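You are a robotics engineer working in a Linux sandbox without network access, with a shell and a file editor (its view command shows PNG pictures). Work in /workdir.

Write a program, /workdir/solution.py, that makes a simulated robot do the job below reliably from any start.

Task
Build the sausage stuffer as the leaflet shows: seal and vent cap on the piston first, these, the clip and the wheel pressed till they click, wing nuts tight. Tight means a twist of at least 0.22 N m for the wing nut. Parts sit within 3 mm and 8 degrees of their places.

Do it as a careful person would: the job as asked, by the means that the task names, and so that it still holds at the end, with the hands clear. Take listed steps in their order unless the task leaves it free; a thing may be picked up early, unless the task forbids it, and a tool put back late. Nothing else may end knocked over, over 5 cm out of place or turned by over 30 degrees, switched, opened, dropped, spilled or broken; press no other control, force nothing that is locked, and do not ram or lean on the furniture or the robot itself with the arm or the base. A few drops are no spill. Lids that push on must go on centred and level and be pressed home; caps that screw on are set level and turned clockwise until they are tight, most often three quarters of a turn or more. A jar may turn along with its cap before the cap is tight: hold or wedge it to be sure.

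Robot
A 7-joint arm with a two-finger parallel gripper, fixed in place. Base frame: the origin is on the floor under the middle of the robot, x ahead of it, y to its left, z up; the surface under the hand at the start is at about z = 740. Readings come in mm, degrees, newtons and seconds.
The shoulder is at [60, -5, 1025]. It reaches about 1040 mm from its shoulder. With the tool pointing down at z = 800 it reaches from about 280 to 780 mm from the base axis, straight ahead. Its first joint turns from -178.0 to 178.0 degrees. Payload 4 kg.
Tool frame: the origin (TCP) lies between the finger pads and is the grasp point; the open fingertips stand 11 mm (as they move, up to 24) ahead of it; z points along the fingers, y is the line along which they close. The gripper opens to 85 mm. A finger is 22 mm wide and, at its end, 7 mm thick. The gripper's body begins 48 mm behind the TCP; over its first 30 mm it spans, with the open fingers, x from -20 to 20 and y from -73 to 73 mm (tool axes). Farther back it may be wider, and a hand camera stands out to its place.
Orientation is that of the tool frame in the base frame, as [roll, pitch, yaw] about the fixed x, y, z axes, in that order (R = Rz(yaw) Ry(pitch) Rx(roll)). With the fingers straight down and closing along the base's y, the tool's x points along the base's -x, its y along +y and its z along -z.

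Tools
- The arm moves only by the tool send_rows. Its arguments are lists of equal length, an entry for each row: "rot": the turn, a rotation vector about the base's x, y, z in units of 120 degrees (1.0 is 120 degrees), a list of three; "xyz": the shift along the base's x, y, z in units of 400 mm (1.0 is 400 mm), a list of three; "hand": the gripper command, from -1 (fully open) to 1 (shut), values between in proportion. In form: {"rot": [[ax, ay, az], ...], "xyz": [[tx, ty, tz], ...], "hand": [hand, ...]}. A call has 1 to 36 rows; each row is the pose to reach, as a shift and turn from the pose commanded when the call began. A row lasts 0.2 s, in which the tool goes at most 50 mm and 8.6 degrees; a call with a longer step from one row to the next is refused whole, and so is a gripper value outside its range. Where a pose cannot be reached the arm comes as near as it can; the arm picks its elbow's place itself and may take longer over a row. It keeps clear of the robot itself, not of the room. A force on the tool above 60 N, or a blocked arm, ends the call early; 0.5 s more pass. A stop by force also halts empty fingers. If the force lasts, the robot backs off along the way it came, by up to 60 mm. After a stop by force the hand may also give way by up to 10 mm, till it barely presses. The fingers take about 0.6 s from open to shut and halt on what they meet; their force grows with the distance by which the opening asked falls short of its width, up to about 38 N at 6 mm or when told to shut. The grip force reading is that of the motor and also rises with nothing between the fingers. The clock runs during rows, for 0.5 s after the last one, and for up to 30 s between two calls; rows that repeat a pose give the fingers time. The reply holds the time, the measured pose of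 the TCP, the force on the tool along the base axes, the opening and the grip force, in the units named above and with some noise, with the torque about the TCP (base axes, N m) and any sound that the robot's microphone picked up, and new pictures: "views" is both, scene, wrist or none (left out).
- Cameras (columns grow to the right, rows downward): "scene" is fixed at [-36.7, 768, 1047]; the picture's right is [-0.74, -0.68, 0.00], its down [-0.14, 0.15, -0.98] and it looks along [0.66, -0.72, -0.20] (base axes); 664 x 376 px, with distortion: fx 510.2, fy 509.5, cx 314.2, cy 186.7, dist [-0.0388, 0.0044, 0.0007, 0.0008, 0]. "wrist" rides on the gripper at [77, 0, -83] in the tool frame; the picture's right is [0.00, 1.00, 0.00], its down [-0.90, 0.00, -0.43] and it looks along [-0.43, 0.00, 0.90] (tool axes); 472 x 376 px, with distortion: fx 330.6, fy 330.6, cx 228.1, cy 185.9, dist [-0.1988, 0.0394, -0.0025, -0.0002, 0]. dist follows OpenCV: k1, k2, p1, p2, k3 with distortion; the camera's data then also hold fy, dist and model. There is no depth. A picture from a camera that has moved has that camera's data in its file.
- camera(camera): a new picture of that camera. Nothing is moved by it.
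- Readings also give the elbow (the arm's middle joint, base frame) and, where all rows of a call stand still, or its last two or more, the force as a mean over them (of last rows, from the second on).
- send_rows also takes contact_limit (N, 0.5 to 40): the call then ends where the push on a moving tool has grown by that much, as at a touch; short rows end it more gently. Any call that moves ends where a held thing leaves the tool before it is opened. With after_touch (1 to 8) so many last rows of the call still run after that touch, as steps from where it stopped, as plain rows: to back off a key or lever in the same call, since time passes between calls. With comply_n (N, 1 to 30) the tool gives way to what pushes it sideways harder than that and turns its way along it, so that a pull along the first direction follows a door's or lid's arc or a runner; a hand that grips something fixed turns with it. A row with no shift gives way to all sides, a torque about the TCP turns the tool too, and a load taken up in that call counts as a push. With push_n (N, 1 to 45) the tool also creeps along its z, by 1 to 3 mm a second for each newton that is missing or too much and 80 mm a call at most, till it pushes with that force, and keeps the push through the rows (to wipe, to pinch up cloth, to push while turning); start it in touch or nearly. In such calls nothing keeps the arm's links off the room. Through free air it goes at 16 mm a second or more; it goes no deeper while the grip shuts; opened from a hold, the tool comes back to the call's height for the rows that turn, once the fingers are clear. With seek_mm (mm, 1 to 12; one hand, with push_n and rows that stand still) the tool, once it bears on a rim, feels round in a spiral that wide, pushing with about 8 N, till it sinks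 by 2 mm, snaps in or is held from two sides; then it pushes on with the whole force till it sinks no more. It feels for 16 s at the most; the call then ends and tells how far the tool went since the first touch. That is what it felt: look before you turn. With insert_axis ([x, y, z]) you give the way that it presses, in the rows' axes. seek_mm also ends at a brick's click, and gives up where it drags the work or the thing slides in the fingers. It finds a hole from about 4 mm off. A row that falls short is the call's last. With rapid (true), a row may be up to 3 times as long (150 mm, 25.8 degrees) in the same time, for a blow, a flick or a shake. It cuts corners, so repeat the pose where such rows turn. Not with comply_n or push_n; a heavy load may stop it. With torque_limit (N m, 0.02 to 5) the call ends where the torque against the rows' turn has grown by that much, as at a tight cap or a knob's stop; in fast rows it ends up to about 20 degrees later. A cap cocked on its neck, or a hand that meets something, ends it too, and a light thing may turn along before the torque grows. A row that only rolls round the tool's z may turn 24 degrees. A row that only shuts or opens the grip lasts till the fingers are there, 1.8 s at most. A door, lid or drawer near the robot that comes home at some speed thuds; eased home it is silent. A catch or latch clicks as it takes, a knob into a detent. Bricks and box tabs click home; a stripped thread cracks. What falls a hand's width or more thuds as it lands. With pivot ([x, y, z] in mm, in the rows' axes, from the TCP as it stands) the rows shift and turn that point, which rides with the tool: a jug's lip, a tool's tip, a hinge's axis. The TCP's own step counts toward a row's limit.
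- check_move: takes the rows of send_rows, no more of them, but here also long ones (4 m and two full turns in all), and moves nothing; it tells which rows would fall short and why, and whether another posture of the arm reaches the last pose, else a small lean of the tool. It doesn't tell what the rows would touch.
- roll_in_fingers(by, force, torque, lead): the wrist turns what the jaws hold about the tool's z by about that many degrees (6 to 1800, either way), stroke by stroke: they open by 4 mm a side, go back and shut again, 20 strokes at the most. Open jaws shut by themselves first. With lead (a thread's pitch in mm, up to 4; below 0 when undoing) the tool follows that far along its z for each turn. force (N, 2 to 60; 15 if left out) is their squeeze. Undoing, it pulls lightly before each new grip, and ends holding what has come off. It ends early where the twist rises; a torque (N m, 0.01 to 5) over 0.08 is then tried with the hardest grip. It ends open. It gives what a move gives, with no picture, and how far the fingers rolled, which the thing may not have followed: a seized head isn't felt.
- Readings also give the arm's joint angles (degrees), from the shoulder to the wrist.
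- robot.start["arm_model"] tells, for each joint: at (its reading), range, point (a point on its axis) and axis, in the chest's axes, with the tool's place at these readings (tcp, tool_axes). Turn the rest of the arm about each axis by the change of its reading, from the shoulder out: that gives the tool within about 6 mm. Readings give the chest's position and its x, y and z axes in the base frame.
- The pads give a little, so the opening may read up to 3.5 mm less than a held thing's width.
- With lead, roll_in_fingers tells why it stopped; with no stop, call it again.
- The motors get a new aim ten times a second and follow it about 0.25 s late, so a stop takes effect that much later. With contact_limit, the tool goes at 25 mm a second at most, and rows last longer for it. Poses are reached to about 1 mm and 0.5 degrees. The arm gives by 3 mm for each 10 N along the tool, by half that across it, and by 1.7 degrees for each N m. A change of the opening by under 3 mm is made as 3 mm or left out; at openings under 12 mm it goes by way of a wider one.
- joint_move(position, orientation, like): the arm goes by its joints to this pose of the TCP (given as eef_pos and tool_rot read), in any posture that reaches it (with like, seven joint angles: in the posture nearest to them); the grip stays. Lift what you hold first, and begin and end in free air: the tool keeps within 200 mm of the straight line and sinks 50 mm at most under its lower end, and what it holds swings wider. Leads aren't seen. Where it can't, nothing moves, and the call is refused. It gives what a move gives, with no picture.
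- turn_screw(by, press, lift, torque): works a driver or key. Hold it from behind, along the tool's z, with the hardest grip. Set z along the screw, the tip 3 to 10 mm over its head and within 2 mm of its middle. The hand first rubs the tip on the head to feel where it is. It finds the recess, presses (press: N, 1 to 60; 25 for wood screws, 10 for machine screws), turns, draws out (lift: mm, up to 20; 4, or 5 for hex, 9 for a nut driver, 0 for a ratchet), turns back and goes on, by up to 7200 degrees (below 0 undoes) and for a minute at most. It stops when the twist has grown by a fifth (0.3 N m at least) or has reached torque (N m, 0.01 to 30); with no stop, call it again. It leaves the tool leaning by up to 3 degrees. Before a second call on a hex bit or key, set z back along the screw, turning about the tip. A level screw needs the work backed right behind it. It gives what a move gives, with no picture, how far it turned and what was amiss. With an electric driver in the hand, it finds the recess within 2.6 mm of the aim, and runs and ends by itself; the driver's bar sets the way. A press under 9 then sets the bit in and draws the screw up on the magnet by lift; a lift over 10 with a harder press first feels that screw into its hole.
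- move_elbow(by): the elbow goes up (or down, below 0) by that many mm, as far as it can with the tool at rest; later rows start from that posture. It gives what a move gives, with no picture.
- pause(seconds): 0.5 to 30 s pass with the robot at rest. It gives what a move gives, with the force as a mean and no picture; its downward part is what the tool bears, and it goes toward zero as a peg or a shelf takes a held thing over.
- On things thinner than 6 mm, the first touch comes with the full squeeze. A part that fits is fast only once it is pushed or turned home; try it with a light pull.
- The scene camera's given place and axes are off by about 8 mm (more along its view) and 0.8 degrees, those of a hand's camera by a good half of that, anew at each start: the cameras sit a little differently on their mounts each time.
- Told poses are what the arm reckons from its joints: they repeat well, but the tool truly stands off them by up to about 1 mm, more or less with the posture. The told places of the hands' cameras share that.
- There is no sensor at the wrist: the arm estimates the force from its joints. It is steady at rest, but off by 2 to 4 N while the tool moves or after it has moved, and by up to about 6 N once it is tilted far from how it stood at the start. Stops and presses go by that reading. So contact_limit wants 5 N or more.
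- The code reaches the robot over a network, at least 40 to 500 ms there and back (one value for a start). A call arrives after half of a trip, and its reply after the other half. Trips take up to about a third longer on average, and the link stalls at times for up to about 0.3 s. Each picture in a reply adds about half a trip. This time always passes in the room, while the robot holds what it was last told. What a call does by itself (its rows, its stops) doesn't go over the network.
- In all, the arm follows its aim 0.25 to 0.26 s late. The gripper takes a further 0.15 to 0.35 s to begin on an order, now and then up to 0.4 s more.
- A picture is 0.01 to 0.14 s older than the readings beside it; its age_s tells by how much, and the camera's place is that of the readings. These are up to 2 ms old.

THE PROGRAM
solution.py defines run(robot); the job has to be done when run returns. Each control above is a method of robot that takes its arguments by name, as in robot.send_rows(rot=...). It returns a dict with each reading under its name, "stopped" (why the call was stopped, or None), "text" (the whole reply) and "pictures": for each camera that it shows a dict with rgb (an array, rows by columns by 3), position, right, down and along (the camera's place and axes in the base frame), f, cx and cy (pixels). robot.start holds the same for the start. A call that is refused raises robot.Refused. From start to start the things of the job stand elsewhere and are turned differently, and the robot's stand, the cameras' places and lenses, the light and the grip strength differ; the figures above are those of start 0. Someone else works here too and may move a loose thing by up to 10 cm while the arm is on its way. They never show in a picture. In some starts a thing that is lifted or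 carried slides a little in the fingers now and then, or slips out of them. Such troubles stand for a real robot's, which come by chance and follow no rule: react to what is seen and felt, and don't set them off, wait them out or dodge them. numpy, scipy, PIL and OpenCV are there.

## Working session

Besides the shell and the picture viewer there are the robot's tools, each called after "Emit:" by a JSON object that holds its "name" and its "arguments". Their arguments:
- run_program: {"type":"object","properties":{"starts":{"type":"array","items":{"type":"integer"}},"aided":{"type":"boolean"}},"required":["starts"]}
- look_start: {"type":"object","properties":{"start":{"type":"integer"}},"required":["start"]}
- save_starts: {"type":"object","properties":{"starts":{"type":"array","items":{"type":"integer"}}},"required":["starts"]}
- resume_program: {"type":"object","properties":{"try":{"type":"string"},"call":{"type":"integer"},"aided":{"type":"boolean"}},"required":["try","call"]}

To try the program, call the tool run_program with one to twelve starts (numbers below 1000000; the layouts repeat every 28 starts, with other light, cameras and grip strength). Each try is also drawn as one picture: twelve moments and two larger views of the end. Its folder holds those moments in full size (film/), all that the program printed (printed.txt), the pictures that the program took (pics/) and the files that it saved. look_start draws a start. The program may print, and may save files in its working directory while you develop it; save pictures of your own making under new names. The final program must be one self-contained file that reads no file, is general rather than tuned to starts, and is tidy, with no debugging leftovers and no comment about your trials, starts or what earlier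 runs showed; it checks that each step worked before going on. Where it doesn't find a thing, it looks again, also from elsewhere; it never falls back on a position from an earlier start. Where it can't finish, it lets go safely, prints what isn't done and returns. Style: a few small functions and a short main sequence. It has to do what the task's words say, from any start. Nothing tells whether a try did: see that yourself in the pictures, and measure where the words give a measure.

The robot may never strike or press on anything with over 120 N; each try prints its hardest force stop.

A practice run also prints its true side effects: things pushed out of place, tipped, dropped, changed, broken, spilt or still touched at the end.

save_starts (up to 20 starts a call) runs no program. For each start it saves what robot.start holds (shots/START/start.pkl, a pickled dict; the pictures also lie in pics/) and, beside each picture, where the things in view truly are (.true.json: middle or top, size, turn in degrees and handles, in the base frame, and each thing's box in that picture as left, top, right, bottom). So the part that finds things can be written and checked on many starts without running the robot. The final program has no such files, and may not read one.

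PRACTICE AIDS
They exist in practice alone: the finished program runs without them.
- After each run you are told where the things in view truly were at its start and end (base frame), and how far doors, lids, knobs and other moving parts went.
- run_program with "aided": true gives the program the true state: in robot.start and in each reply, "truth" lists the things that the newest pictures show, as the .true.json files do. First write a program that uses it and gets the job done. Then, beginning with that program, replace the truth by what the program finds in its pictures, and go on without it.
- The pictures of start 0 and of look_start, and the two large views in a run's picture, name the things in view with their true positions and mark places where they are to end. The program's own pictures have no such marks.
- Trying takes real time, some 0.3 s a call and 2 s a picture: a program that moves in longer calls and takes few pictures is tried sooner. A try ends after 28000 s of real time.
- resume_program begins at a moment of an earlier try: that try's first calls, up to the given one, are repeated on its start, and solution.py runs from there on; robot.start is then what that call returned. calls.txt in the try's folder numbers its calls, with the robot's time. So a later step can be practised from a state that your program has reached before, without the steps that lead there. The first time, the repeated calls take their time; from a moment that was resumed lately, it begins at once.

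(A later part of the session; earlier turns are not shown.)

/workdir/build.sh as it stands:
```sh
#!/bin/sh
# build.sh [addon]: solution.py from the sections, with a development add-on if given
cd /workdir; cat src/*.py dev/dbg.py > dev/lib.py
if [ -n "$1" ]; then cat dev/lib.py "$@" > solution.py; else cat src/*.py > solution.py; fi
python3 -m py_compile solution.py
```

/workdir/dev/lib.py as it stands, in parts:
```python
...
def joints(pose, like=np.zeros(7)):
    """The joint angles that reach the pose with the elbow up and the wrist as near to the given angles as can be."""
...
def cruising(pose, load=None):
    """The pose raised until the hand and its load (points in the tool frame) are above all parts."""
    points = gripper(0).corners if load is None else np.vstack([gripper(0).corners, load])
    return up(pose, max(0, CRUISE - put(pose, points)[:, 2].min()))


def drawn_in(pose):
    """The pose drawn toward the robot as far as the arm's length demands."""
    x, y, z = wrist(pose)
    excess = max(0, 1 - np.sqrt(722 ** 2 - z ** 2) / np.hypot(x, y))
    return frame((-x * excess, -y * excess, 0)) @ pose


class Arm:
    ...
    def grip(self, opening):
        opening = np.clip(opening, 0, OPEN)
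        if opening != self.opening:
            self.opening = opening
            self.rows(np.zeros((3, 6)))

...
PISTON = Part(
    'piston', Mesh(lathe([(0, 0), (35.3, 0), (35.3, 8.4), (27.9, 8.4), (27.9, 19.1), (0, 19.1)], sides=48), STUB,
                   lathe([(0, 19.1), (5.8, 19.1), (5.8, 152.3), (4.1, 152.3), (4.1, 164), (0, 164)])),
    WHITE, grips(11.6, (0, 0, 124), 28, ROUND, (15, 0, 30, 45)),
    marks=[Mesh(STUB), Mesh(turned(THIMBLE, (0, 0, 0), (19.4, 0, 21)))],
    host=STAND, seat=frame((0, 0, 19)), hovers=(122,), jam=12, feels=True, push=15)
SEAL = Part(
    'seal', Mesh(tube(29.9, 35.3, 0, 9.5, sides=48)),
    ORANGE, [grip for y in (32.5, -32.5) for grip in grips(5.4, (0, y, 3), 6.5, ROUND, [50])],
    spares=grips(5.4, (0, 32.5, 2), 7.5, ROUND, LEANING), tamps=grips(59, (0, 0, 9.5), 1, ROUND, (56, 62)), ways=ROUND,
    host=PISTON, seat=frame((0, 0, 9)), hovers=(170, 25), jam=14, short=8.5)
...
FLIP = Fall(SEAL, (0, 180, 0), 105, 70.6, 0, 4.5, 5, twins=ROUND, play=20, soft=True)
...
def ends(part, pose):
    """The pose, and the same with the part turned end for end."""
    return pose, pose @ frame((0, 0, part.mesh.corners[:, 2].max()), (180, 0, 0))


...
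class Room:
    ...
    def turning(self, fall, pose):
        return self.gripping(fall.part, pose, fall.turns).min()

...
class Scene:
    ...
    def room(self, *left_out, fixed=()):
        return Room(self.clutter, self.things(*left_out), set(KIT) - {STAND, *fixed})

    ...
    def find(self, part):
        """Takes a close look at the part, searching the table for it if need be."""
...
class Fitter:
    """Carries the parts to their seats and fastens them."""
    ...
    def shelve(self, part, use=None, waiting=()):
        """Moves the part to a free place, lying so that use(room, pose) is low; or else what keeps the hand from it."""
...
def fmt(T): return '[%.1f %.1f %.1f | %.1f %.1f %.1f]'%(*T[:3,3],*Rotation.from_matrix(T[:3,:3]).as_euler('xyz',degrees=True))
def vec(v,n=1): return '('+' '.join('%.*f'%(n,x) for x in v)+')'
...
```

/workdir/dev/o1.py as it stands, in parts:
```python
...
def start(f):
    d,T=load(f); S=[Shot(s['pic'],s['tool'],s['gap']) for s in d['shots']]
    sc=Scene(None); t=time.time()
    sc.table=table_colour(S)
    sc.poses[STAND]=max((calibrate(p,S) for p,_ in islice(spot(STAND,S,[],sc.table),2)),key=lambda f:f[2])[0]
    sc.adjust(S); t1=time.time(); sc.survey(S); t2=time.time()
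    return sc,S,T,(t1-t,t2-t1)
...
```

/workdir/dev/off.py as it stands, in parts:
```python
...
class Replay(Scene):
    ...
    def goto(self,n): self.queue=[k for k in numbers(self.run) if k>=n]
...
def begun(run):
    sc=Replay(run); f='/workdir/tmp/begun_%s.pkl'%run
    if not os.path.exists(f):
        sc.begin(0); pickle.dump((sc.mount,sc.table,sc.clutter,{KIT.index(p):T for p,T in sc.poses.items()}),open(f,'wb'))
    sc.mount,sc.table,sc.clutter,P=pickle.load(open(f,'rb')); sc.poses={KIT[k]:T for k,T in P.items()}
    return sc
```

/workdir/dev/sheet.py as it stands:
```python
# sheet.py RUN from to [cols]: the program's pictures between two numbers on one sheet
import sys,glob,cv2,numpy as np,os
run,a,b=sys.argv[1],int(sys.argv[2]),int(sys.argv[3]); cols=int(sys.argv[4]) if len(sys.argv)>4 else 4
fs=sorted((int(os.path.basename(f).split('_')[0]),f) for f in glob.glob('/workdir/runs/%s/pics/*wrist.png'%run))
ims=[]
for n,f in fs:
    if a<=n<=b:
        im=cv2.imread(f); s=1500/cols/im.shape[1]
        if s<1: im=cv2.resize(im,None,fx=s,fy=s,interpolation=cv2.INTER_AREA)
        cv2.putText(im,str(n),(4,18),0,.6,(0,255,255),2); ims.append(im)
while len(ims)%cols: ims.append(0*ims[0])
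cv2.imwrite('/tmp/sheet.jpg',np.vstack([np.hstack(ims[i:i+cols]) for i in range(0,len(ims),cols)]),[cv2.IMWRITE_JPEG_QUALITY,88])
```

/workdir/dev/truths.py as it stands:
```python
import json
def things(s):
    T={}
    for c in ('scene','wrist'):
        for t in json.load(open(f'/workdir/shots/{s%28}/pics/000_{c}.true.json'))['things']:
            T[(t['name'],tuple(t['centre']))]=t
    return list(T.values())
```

View /tmp/sheet.jpg

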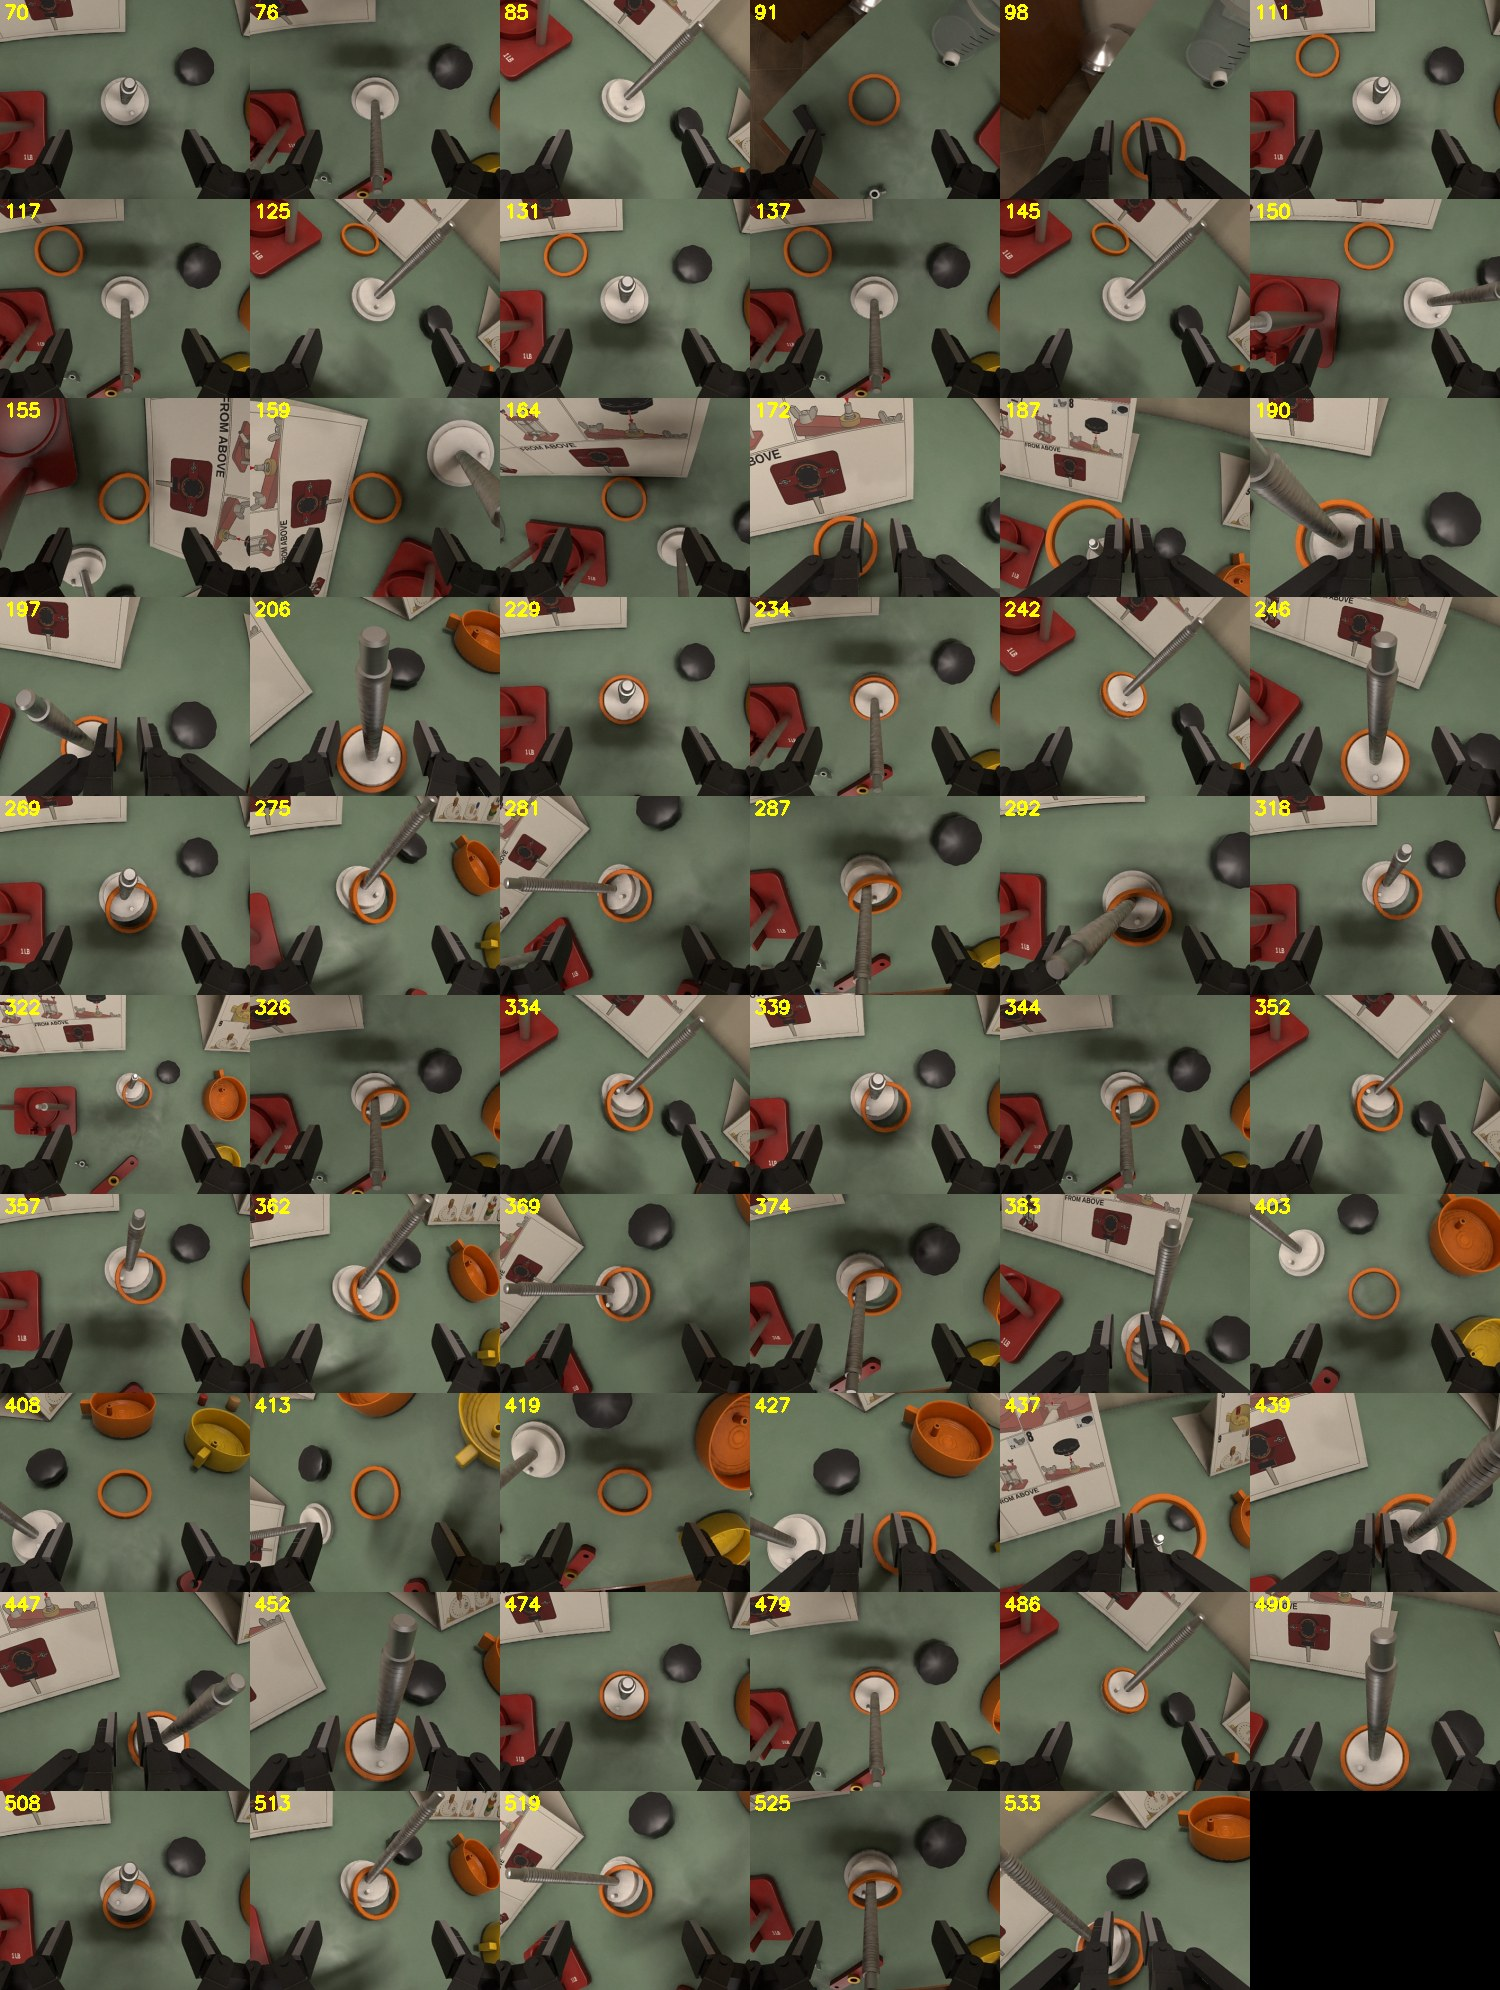

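```bash
cd /workdir; awk '/camera/{k++} {n=$1+k; if((n>284&&n<320)||(n>524&&n<584)) printf "%s/%s:%s:%s ",$1,n,$2,substr($4,1,4)}' runs/057_start129/calls.txt; echo; cat > dev/o5.py <<'E'
from off import *
sc=begun('057_start129')
class A: pass
f=Fitter.__new__(Fitter); f.scene=sc
sc.upset.add(SEAL)
sc.goto(229); sc.fitted=(SEAL,); sc.poses.pop(SEAL); sc.find(PISTON); sc.fitted=(); sc.poses[SEAL]=sc.poses[PISTON]
for n in 269,508:
    if n>300: sc.goto(474); sc.fitted=(SEAL,); sc.poses.pop(SEAL); sc.find(PISTON); sc.fitted=(); sc.poses[SEAL]=sc.poses[PISTON]
    sc.goto(n); sc.find(SEAL); print(fmt(sc.poses[SEAL]),fmt(sc.poses[PISTON]))
    def pick(part,grip): f.g=grip; T=sc.poses[part]@grip.pose; print('pick',grip.width,fmt(T),vec(joints(T),0),vec(joints(drawn_in(cruising(T))),0))
    def sd(pose): T=pose@f.g.pose; print('down',fmt(pose),fmt(T),vec(joints(T),0),vec(joints(drawn_in(cruising(T))),0))
    f.pick,f.set_down=pick,sd
    f.shelve(SEAL, lambda room, pose: room.turning(FLIP, ends(SEAL, pose)[1]), [PISTON])
E
cd dev; export OMP_NUM_THREADS=1 OPENBLAS_NUM_THREADS=1; python3 o5.py; cd ..; python3 dev/sheet.py 057_start129 533 615 5
```

```text
244/285:498.0:came 245/286:500.6:send 246/287:503.3:join 247/288:506.0:join 248/289:507.6:send 249/291:507.9:came 250/292:511.2:send 251/293:513.3:join 252/294:515.4:join 253/295:517.2:send 254/297:517.5:came 255/298:520.3:send 256/299:521.8:send 257/300:523.0:send 258/301:524.2:send 259/302:526.5:send 260/303:528.7:send 261/304:534.4:join 262/305:536.4:send 263/306:537.6:send 264/307:538.8:send 265/308:540.8:send 266/309:542.0:send 267/310:547.7:join 268/311:549.7:send 269/312:552.5:send 270/313:553.7:send 271/314:556.0:send 272/315:557.4:send 273/316:558.6:send 274/317:560.4:send 275/318:562.8:send 276/319:564.9:join 457/525:919.5:join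 458/526:921.1:send 459/528:921.4:came 460/529:923.4:send 461/530:926.6:join 462/531:930.5:join 463/532:932.3:send 464/534:932.6:came 465/535:934.5:send 466/536:938.2:join 467/537:940.6:join 468/538:944.2:join 469/539:946.4:send 470/541:946.7:came 471/542:949.3:send 472/543:952.1:join 473/544:954.9:join 474/545:956.5:send 475/547:956.8:came 476/548:959.8:send 477/549:962.0:send 478/550:964.6:join 479/551:967.3:join 480/552:970.0:join 481/553:973.3:join 482/554:975.1:send 483/556:975.4:came 484/557:978.2:send 485/558:979.7:send 486/559:980.9:send 487/560:982.1:send 488/561:983.4:send 489/562:984.6:send 490/563:985.8:send 491/564:987.6:send 492/565:989.8:send 493/566:994.6:join 494/567:996.4:send 495/568:997.8:send 496/569:999.2:send 497/570:1000.6:send 498/571:1002.0:send 499/572:1003.4:send 500/573:1005.2:send 501/574:1006.6:send 502/575:1008.0:send 503/576:1009.8:send 504/577:1011.9:send 505/578:1013.0:send 506/579:1014.0:send 507/580:1018.1:join 508/581:1022.8:join 509/582:1024.2:send 510/583:1026.4:send 
[630.0 -17.3 754.6 | 9.1 -21.4 4.0] [645.2 -8.4 740.0 | 0.0 0.0 -151.1]
pick 69.81693531441323 [626.0 -17.6 778.0 | -168.0 -20.0 0.0] (-10 45 0 102 -45 22 52) (-10 27 0 90 -21 47 24)
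down [582.0 -116.0 740.0 | 0.0 0.0 105.0] [577.2 -112.3 763.0 | -178.5 0.7 101.1] (-12 49 0 87 2 45 111) (-12 34 0 74 1 73 112)
[640.2 -34.9 754.9 | 6.3 -22.5 -4.8] [657.3 -30.6 740.0 | 0.0 0.0 148.7]
pick 5.4 [601.3 -50.2 766.3 | -141.9 -56.2 -79.4] (20 63 0 124 -53 -68 -29) (20 30 0 126 -69 -53 2)
down [486.0 412.0 740.0 | 0.0 0.0 135.0] [518.5 401.6 766.8 | -180.0 -50.0 90.0] (20 58 0 98 93 -46 -33) (20 35 0 94 -65 53 114)
```

View /tmp/sheet.jpg

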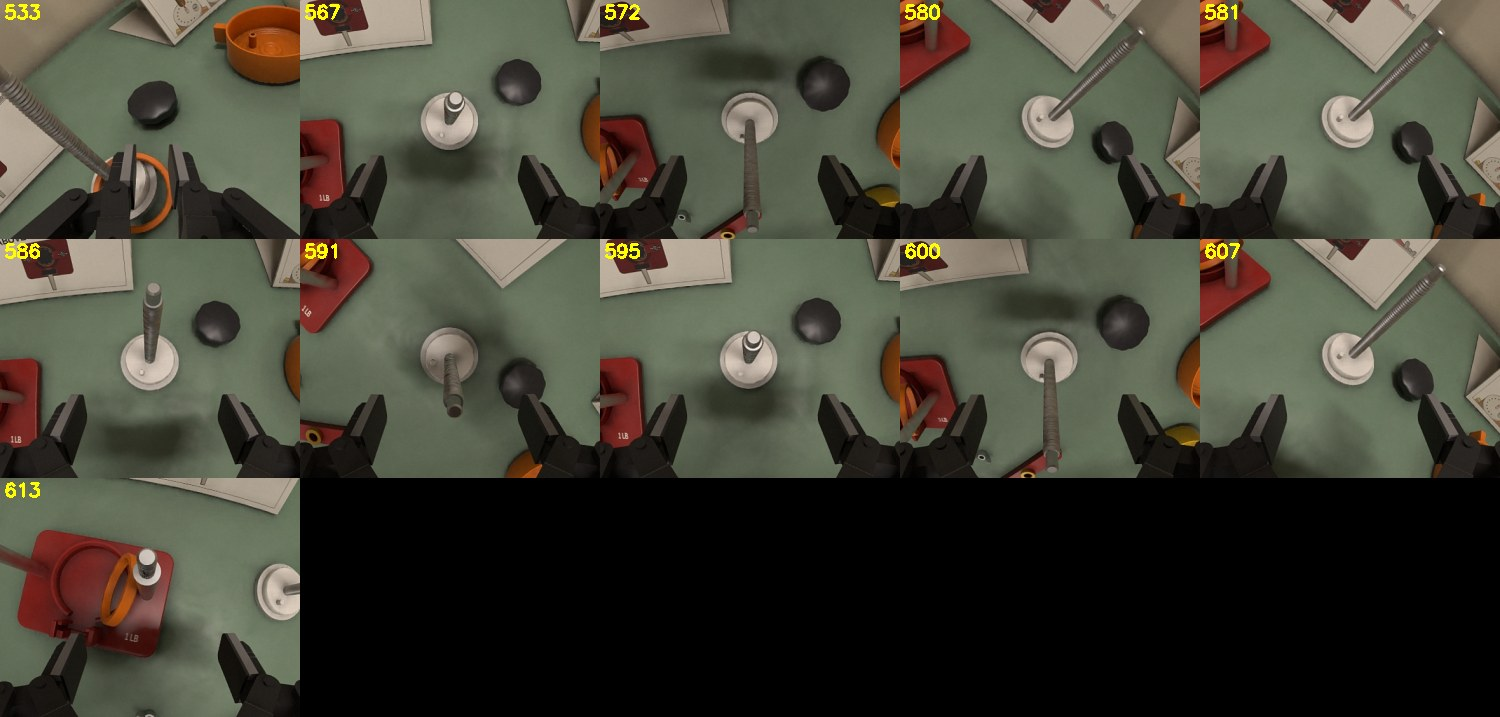

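```bash
cd /workdir; cat > solution.py <<'E'
def run(robot):
    s=robot.start
    print({k:s.get(k) for k in ('eef_pos','tool_rot','joint angles','finger_gap','stopped','contact_force')}); print(s['text'][:600])
E
```

```text
(no output)
```

Emit:
{"name": "resume_program", "arguments": {"try": "057_start129", "call": 261, "aided": true}}

```text
start 129: the program ran to its end; ended at 535 s after 0 calls; force stops 0; side effects: stuffer piston is still touched; stuffer seal is still touched; picture: runs/058_start129/film.png
truly, at the start (base frame, mm): stuffer stand middle [606.0, 194.0, 824.0], turned -89.0 degrees; stuffer barrel middle [634.0, 398.0, 797.0], turned -69.0 degrees; stuffing nozzle middle [411.0, 226.0, 751.0], turned -93.0 degrees; stuffer piston middle [650.0, -11.0, 822.0], turned -152.0 degrees; stuffer crosshead middle [437.0, 17.0, 751.0], turned -46.0 degrees; nozzle clip middle [395.0, 462.0, 748.0], turned -100.0 degrees; piston seal middle [483.0, 422.0, 745.0], turned -95.0 degrees; vent cap middle [358.0, 126.0, 746.0], turned -11.0 degrees; wing nut middle [475.0, 95.0, 750.0], turned -108.0 degrees; wing nut middle [391.0, 328.0, 750.0], turned 162.0 degrees; hand wheel middle [700.0, -118.0, 752.0], turned 58.0 degrees; yellow sprouting tier middle [466.0, -240.0, 761.0], turned 61.0 degrees
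truly, at the end (base frame, mm): stuffer stand middle [606.0, 194.0, 824.0], turned -89.0 degrees; stuffer barrel middle [634.0, 398.0, 797.0], turned -69.0 degrees; stuffing nozzle middle [411.0, 226.0, 751.0], turned -93.0 degrees; stuffer piston middle [577.0, -73.0, 1004.0], turned -111.0 degrees; stuffer crosshead middle [437.0, 17.0, 751.0], turned -46.0 degrees; nozzle clip middle [395.0, 462.0, 748.0], turned -100.0 degrees; piston seal middle [604.0, -96.0, 953.0], turned -161.0 degrees; vent cap middle [358.0, 126.0, 746.0], turned -11.0 degrees; wing nut middle [475.0, 95.0, 750.0], turned -108.0 degrees; wing nut middle [391.0, 328.0, 750.0], turned 162.0 degrees; hand wheel middle [700.0, -118.0, 752.0], turned 58.0 degrees; orange sprouting tier middle [641.0, -264.0, 761.0], turned 11.0 degrees; yellow sprouting tier middle [466.0, -240.0, 761.0], turned 61.0 degrees; siphon cap middle [488.0, -378.0, 751.0], turned -89.0 degrees; wooden lid knob middle [418.0, -394.0, 754.0], turned -89.0 degrees; sprouter catch bowl middle [614.0, -436.0, 765.0], turned -89.0 degrees
{'eef_pos': [576.4, -105.8, 974.0], 'tool_rot': [-178.2, 0.1, 100.8], 'joint angles': [-11.9, 34.0, -1.1, 72.8, 1.4, 74.9, 111.4], 'finger_gap': 11.2, 'stopped': None, 'contact_force': [0.3, -0.8, -1.8]}
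t: 534.4
eef_pos: [576.4, -105.8, 974.0]
tool_rot: [-178.2, 0.1, 100.8]
contact_force: [0.3, -0.8, -1.8]
ft_torque: [-0.1, 0.27, -0.07]
finger_gap: 11.2
gripper_force: 34.0
joint angles: [-11.9, 34.0, -1.1, 72.8, 1.4, 74.9, 111.4]
elbow: [289.0, -54.0, 1373.9]
chest position: [0.1, 0.1, 1024.8]
chest axes: [[1.0, 0.0, -0.0001], [0.0, 1.0, 0.0], [0.0001, 0.0, 1.0]]
```

Emit:
{"name": "resume_program", "arguments": {"try": "057_start129", "call": 264, "aided": true}}

```text
start 129: the program ran to its end; ended at 539 s after 0 calls; force stops 0; side effects: stuffer piston is still touched; stuffer seal is still touched; picture: runs/059_start129/film.png
truly, at the start (base frame, mm): stuffer stand middle [606.0, 194.0, 824.0], turned -89.0 degrees; stuffer barrel middle [634.0, 398.0, 797.0], turned -69.0 degrees; stuffing nozzle middle [411.0, 226.0, 751.0], turned -93.0 degrees; stuffer piston middle [650.0, -11.0, 822.0], turned -152.0 degrees; stuffer crosshead middle [437.0, 17.0, 751.0], turned -46.0 degrees; nozzle clip middle [395.0, 462.0, 748.0], turned -100.0 degrees; piston seal middle [483.0, 422.0, 745.0], turned -95.0 degrees; vent cap middle [358.0, 126.0, 746.0], turned -11.0 degrees; wing nut middle [475.0, 95.0, 750.0], turned -108.0 degrees; wing nut middle [391.0, 328.0, 750.0], turned 162.0 degrees; hand wheel middle [700.0, -118.0, 752.0], turned 58.0 degrees; yellow sprouting tier middle [466.0, -240.0, 761.0], turned 61.0 degrees
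truly, at the end (base frame, mm): stuffer stand middle [606.0, 194.0, 824.0], turned -89.0 degrees; stuffer barrel middle [634.0, 398.0, 797.0], turned -69.0 degrees; stuffing nozzle middle [411.0, 226.0, 751.0], turned -93.0 degrees; stuffer piston middle [582.0, -76.0, 826.0], turned -110.0 degrees; stuffer crosshead middle [437.0, 17.0, 751.0], turned -46.0 degrees; nozzle clip middle [395.0, 462.0, 748.0], turned -100.0 degrees; piston seal middle [607.0, -96.0, 773.0], turned -161.0 degrees; vent cap middle [358.0, 126.0, 746.0], turned -11.0 degrees; wing nut middle [475.0, 95.0, 750.0], turned -108.0 degrees; wing nut middle [391.0, 328.0, 750.0], turned 162.0 degrees; hand wheel middle [700.0, -118.0, 752.0], turned 58.0 degrees; orange sprouting tier middle [641.0, -264.0, 761.0], turned 11.0 degrees; yellow sprouting tier middle [466.0, -240.0, 761.0], turned 61.0 degrees; siphon cap middle [488.0, -378.0, 751.0], turned -89.0 degrees; wooden lid knob middle [418.0, -394.0, 754.0], turned -89.0 degrees; sprouter catch bowl middle [614.0, -436.0, 765.0], turned -89.0 degrees
{'eef_pos': [579.0, -106.2, 793.6], 'tool_rot': [-179.3, -0.4, 100.9], 'joint angles': [-12.7, 46.3, -1.7, 86.5, 1.5, 48.1, 111.5], 'finger_gap': 11.2, 'stopped': None, 'contact_force': [-1.2, -5.7, 43.6]}
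t: 538.8
eef_pos: [579.0, -106.2, 793.6]
tool_rot: [-179.3, -0.4, 100.9]
contact_force: [-1.2, -5.7, 43.6]
ft_torque: [2.01, 0.58, 0.25]
finger_gap: 11.2
gripper_force: 34.0
joint angles: [-12.7, 46.3, -1.7, 86.5, 1.5, 48.1, 111.5]
elbow: [355.0, -72.0, 1315.9]
joints allow a turn about the tool's z of: [330.0, -110.0]
chest position: [-0.7, -0.0, 1024.9]
chest axes: [[1.0, 0.0, 0.0008], [0.0, 1.0, 0.0], [-0.0008, 0.0, 1.0]]
```

```bash
cd /workdir; ./build.sh
```

```text
(no output)
```

```bash
cd /workdir; cat dev/dry.py; grep -rl "check_move" dev old runs/*/solution.py 2>/dev/null | head; cat > solution.py <<'E'
import numpy as np
def run(robot):
    for xyz,rot in (([[0,0,0],[.2,0,-.2]],[[0,0,0],[0,0,.5]]),([[0,0,0],[.2,0,0],[1.5,0,0],[0,0,0]],[[0,0,0]]*4),([[0,0,0]]*6,[[0,0,k*.5] for k in range(6)]),([[0,0,0]]*6,[[0,0,-k*.5] for k in range(6)])):
        r=robot.check_move(xyz=xyz,rot=rot,hand=[-1]*len(xyz)); print({k:v for k,v in r.items()})
    print(robot.start['arm_model'])
E
```

```text
# kinematic dry run of the planner on the true layouts
import lib
from lib import *
from truths import things
import warnings; warnings.simplefilter('ignore')
OUT=[]
class R:
    start=dict(eef_pos=[445,-117,1067],tool_rot=[180,0,0],finger_gap=85,contact_force=[0,0,0],stopped=None,**{'joint angles':[0]*7})
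def setp(self,pose,*a,**k):
    self.pose=pose; self.angles=joints(pose); self.n=getattr(self,'n',0)+1
    if strain(pose,pose)>1.03: OUT.append('<strain %.2f %s>'%(strain(pose,pose),vec(self.angles,0)))
Arm.hop=Arm.move=setp
Arm.shift=lambda self,step,*a,**k:setp(self,moved(self.pose,np.array(step,float)))
Arm.lower=lambda self,d:setp(self,up(self.pose,4-d))
def bear(self,f,free): self.clicks+=f>20
Arm.bear=bear
def grip(self,o): self.gap=o+8 if o<self.opening-20 and o<71 else o; self.opening=o
Arm.grip=grip
Scene.shoot=lambda s:1; Scene.refine=lambda *a,**k:None; Scene.locate=lambda *a:True; lib.hollow=lambda *a:0; lib.orient=lambda p,pose,*a:pose
def sight(self): self.scene.poses[self.part]=self.arm.pose@self.held
Fitter.sight=sight
def confirm(self,part,seat): self.fitted+=(part,); self.poses.pop(part,None); return True
Scene.confirm=confirm
Fitter.tighten=lambda *a:None
_sd=Fitter.set_down
def sd(self,pose): OUT.append('['+self.part.name[-5:]+']'); _sd(self,pose)
Fitter.set_down=sd
def setup(s):
    T=things(s); P=true_poses(T); f=Fitter(R); f.scene.poses=P; f.scene.clutter=true_clutter(T); return f
if __name__=='__main__':
  for s in map(int,sys.argv[1:]):
    f=setup(s); P=f.scene.poses; OUT.clear(); t=time.time()
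    try:
        for part in KIT[1:]:
            if part is BARREL:
                a=P[STAND]; f.draw_stand(0); OUT.append('slide%.0f'%norm(change(a,P[STAND])))
            if part not in P or part.host not in P: OUT.append(part.name+'?'); continue
            f.mount(part,0); OUT.append(part.name[-4:])
    except Trouble as e: OUT.append('TROUBLE '+str(e))
    print(s,'%.0fs'%(time.time()-t),' '.join(OUT),flush=True)
```

Emit:
{"name": "run_program", "arguments": {"starts": [0], "aided": true}}

```text
start 0: the program ran to its end; ended at 0 s after 4 calls; force stops 0; side effects: none; picture: runs/060_start0/film.png
truly, at the start (base frame, mm): stuffer stand middle [606.0, 194.0, 824.0], turned -89.0 degrees; stuffer barrel middle [619.0, 444.0, 797.0], turned 85.0 degrees; stuffing nozzle middle [432.0, 255.0, 751.0], turned -78.0 degrees; stuffer piston middle [647.0, 24.0, 822.0], turned -140.0 degrees; stuffer crosshead middle [460.0, -1.0, 751.0], turned -132.0 degrees; nozzle clip middle [374.0, 342.0, 748.0], turned 55.0 degrees; piston seal middle [530.0, 352.0, 745.0], turned -66.0 degrees; vent cap middle [535.0, -75.0, 746.0], turned -151.0 degrees; wing nut middle [432.0, 155.0, 750.0], turned 88.0 degrees; wing nut middle [376.0, 202.0, 750.0], turned -103.0 degrees; hand wheel middle [567.0, -19.0, 752.0], turned 125.0 degrees; yellow sprouting tier middle [466.0, -240.0, 761.0], turned 61.0 degrees; orange sprouting tier middle [641.0, -264.0, 761.0], turned 11.0 degrees; siphon cap middle [488.0, -378.0, 751.0], turned -89.0 degrees; wooden lid knob middle [418.0, -394.0, 754.0], turned -89.0 degrees
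truly, at the end (base frame, mm): stuffer stand middle [606.0, 194.0, 824.0], turned -89.0 degrees; stuffer barrel middle [619.0, 444.0, 797.0], turned 85.0 degrees; stuffing nozzle middle [432.0, 255.0, 751.0], turned -78.0 degrees; stuffer piston middle [647.0, 24.0, 822.0], turned -140.0 degrees; stuffer crosshead middle [460.0, -1.0, 751.0], turned -132.0 degrees; nozzle clip middle [374.0, 342.0, 748.0], turned 55.0 degrees; piston seal middle [530.0, 352.0, 745.0], turned -66.0 degrees; vent cap middle [535.0, -75.0, 746.0], turned -151.0 degrees; wing nut middle [432.0, 155.0, 750.0], turned 88.0 degrees; wing nut middle [376.0, 202.0, 750.0], turned -103.0 degrees; hand wheel middle [567.0, -19.0, 752.0], turned 125.0 degrees; yellow sprouting tier middle [466.0, -240.0, 761.0], turned 61.0 degrees; orange sprouting tier middle [641.0, -264.0, 761.0], turned 11.0 degrees; siphon cap middle [488.0, -378.0, 751.0], turned -89.0 degrees; wooden lid knob middle [418.0, -394.0, 754.0], turned -89.0 degrees
'tilt': 8, 'foot_top_z': [731.0, 772.0]}, {'name': 'stuffer piston', 'centre': [647.0, 24.0, 822.0], 'size': [70.0, 70.0, 164.0], 'yaw': -140.0, 'tilt': 0, 'foot_top_z': [740.0, 904.0]}, {'name': 'stuffer crosshead', 'centre': [460.0, -1.0, 751.0], 'size': [152.0, 28.0, 22.0], 'yaw': -132.0, 'tilt': 0, 'foot_top_z': [740.0, 762.0]}, {'name': 'nozzle clip', 'centre': [374.0, 342.0, 748.0], 'size': [52.0, 17.0, 17.0], 'yaw': 55.0, 'tilt': 0, 'foot_top_z': [740.0, 757.0]}, {'name': 'piston seal', 'centre': [530.0, 352.0, 745.0], 'size': [71.0, 71.0, 10.0], 'yaw': -66.0, 'tilt': 0, 'foot_top_z': [740.0, 749.0]}, {'name': 'vent cap', 'centre': [535.0, -75.0, 746.0], 'size': [13.0, 13.0, 16.0], 'yaw': -151.0, 'tilt': 88, 'foot_top_z': [740.0, 753.0]}, {'name': 'wing nut',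 'centre': [432.0, 155.0, 750.0], 'size': [36.0, 17.0, 20.0], 'yaw': 88.0, 'tilt': 0, 'foot_top_z': [740.0, 760.0]}, {'name': 'wing nut', 'centre': [376.0, 202.0, 750.0], 'size': [36.0, 17.0, 20.0], 'yaw': -103.0, 'tilt': 0, 'foot_top_z': [740.0, 760.0]}, {'name': 'hand wheel', 'centre': [567.0, -19.0, 752.0], 'size': [58.0, 58.0, 25.0], 'yaw': 125.0, 'tilt': 0, 'foot_top_z': [740.0, 765.0]}, {'name': 'yellow sprouting tier', 'centre': [466.0, -240.0, 761.0], 'size': [130.0, 110.0, 42.0], 'yaw': 61.0, 'tilt': 0, 'foot_top_z': [740.0, 782.0]}, {'name': 'orange sprouting tier', 'centre': [641.0, -264.0, 761.0], 'size': [130.0, 110.0, 42.0], 'yaw': 11.0, 'tilt': 0, 'foot_top_z': [740.0, 782.0]}, {'name': 'siphon cap', 'centre': [488.0, -378.0, 751.0], 'size': [18.0, 18.0, 22.0], 'yaw': -89.0, 'tilt': 0, 'foot_top_z': [740.0, 762.0]}, {'name': 'wooden lid knob', 'centre': [418.0, -394.0, 754.0], 'size': [26.0, 26.0, 28.0], 'yaw': -89.0, 'tilt': 0, 'foot_top_z': [740.0, 768.0]}], 'pictures': {}}
{'at': [-0.66, 12.86, 21.11, 88.47, -4.65, 79.49, -157.81], 'range': [[-175.0, 175.0], [-126.0, 126.0], [-175.0, 175.0], [2.0, 145.0], [-175.0, 175.0], [-117.0, 117.0], [-175.0, 175.0]], 'point': [[60.0, 0.0, -128.4], [59.9, -5.4, 0.0], [106.7, -12.3, 205.1], [155.8, -6.9, 409.7], [347.9, -78.3, 371.4], [444.5, -117.4, 352.1], [444.7, -117.3, 184.7]], 'axis': [[0.0, 0.0, 1.0], [0.0116, 0.9999, 0.0], [-0.2225, 0.0026, -0.9749], [0.362, 0.9287, -0.0801], [-0.9109, 0.3707, 0.1815], [0.3769, 0.9263, -0.0004], [-0.0007, 0.0007, 1.0]], 'slides': [False, False, False, False, False, False, False], 'tcp': [444.8, -117.4, 42.6], 'tool_axes': [[-1.0, -0.0009, -0.0007], [-0.0009, 1.0, -0.0007], [0.0007, -0.0007, -1.0]]}
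```

```bash
cd /workdir; ./build.sh
```

```text
(no output)
```

```bash
cd /workdir; cut -c1-700 runs/060_start0/printed.txt | head -4 | sed "s/'truth'.*//"; python3 - <<'E'
import ast
for l in open('/workdir/runs/060_start0/printed.txt').read().split('\n')[:4]:
    d=ast.literal_eval(l); print(list(d))
E
```

```text
{'stopped': None, 'text': 'every row is in reach', 'every row is in reach': '', 
{'stopped': None, 'text': 'would fall short: row 3, 4 (row 3: joint 4, 6 at its end (1 is at the shoulder); short by 348.0 mm and 0.0 degrees; another posture of the arm reaches the last pose)', 'would fall short': 'row 3, 4 (row 3: joint 4, 6 at its end (1 is at the shoulder); short by 348.0 mm and 0.0 degrees; another posture of the arm reaches the last pose)', 
{'stopped': None, 'text': 'every row is in reach', 'every row is in reach': '', 
{'stopped': None, 'text': 'would fall short: row 3, 4, 5, 6 (row 3: joint 6, 7 at its end (1 is at the shoulder); short by 2.0 mm and 45.0 degrees; another posture of the arm reaches the last pose)', 'would fall short': 'row 3, 4, 5, 6 (row 3: joint 6, 7 at its end (1 is at the shoulder); short by 2.0 mm and 45.0 degrees; another posture of the arm reaches the last pose)', 
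['stopped', 'text', 'every row is in reach', 'truth', 'pictures']
['stopped', 'text', 'would fall short', 'truth', 'pictures']
['stopped', 'text', 'every row is in reach', 'truth', 'pictures']
['stopped', 'text', 'would fall short', 'truth', 'pictures']
```

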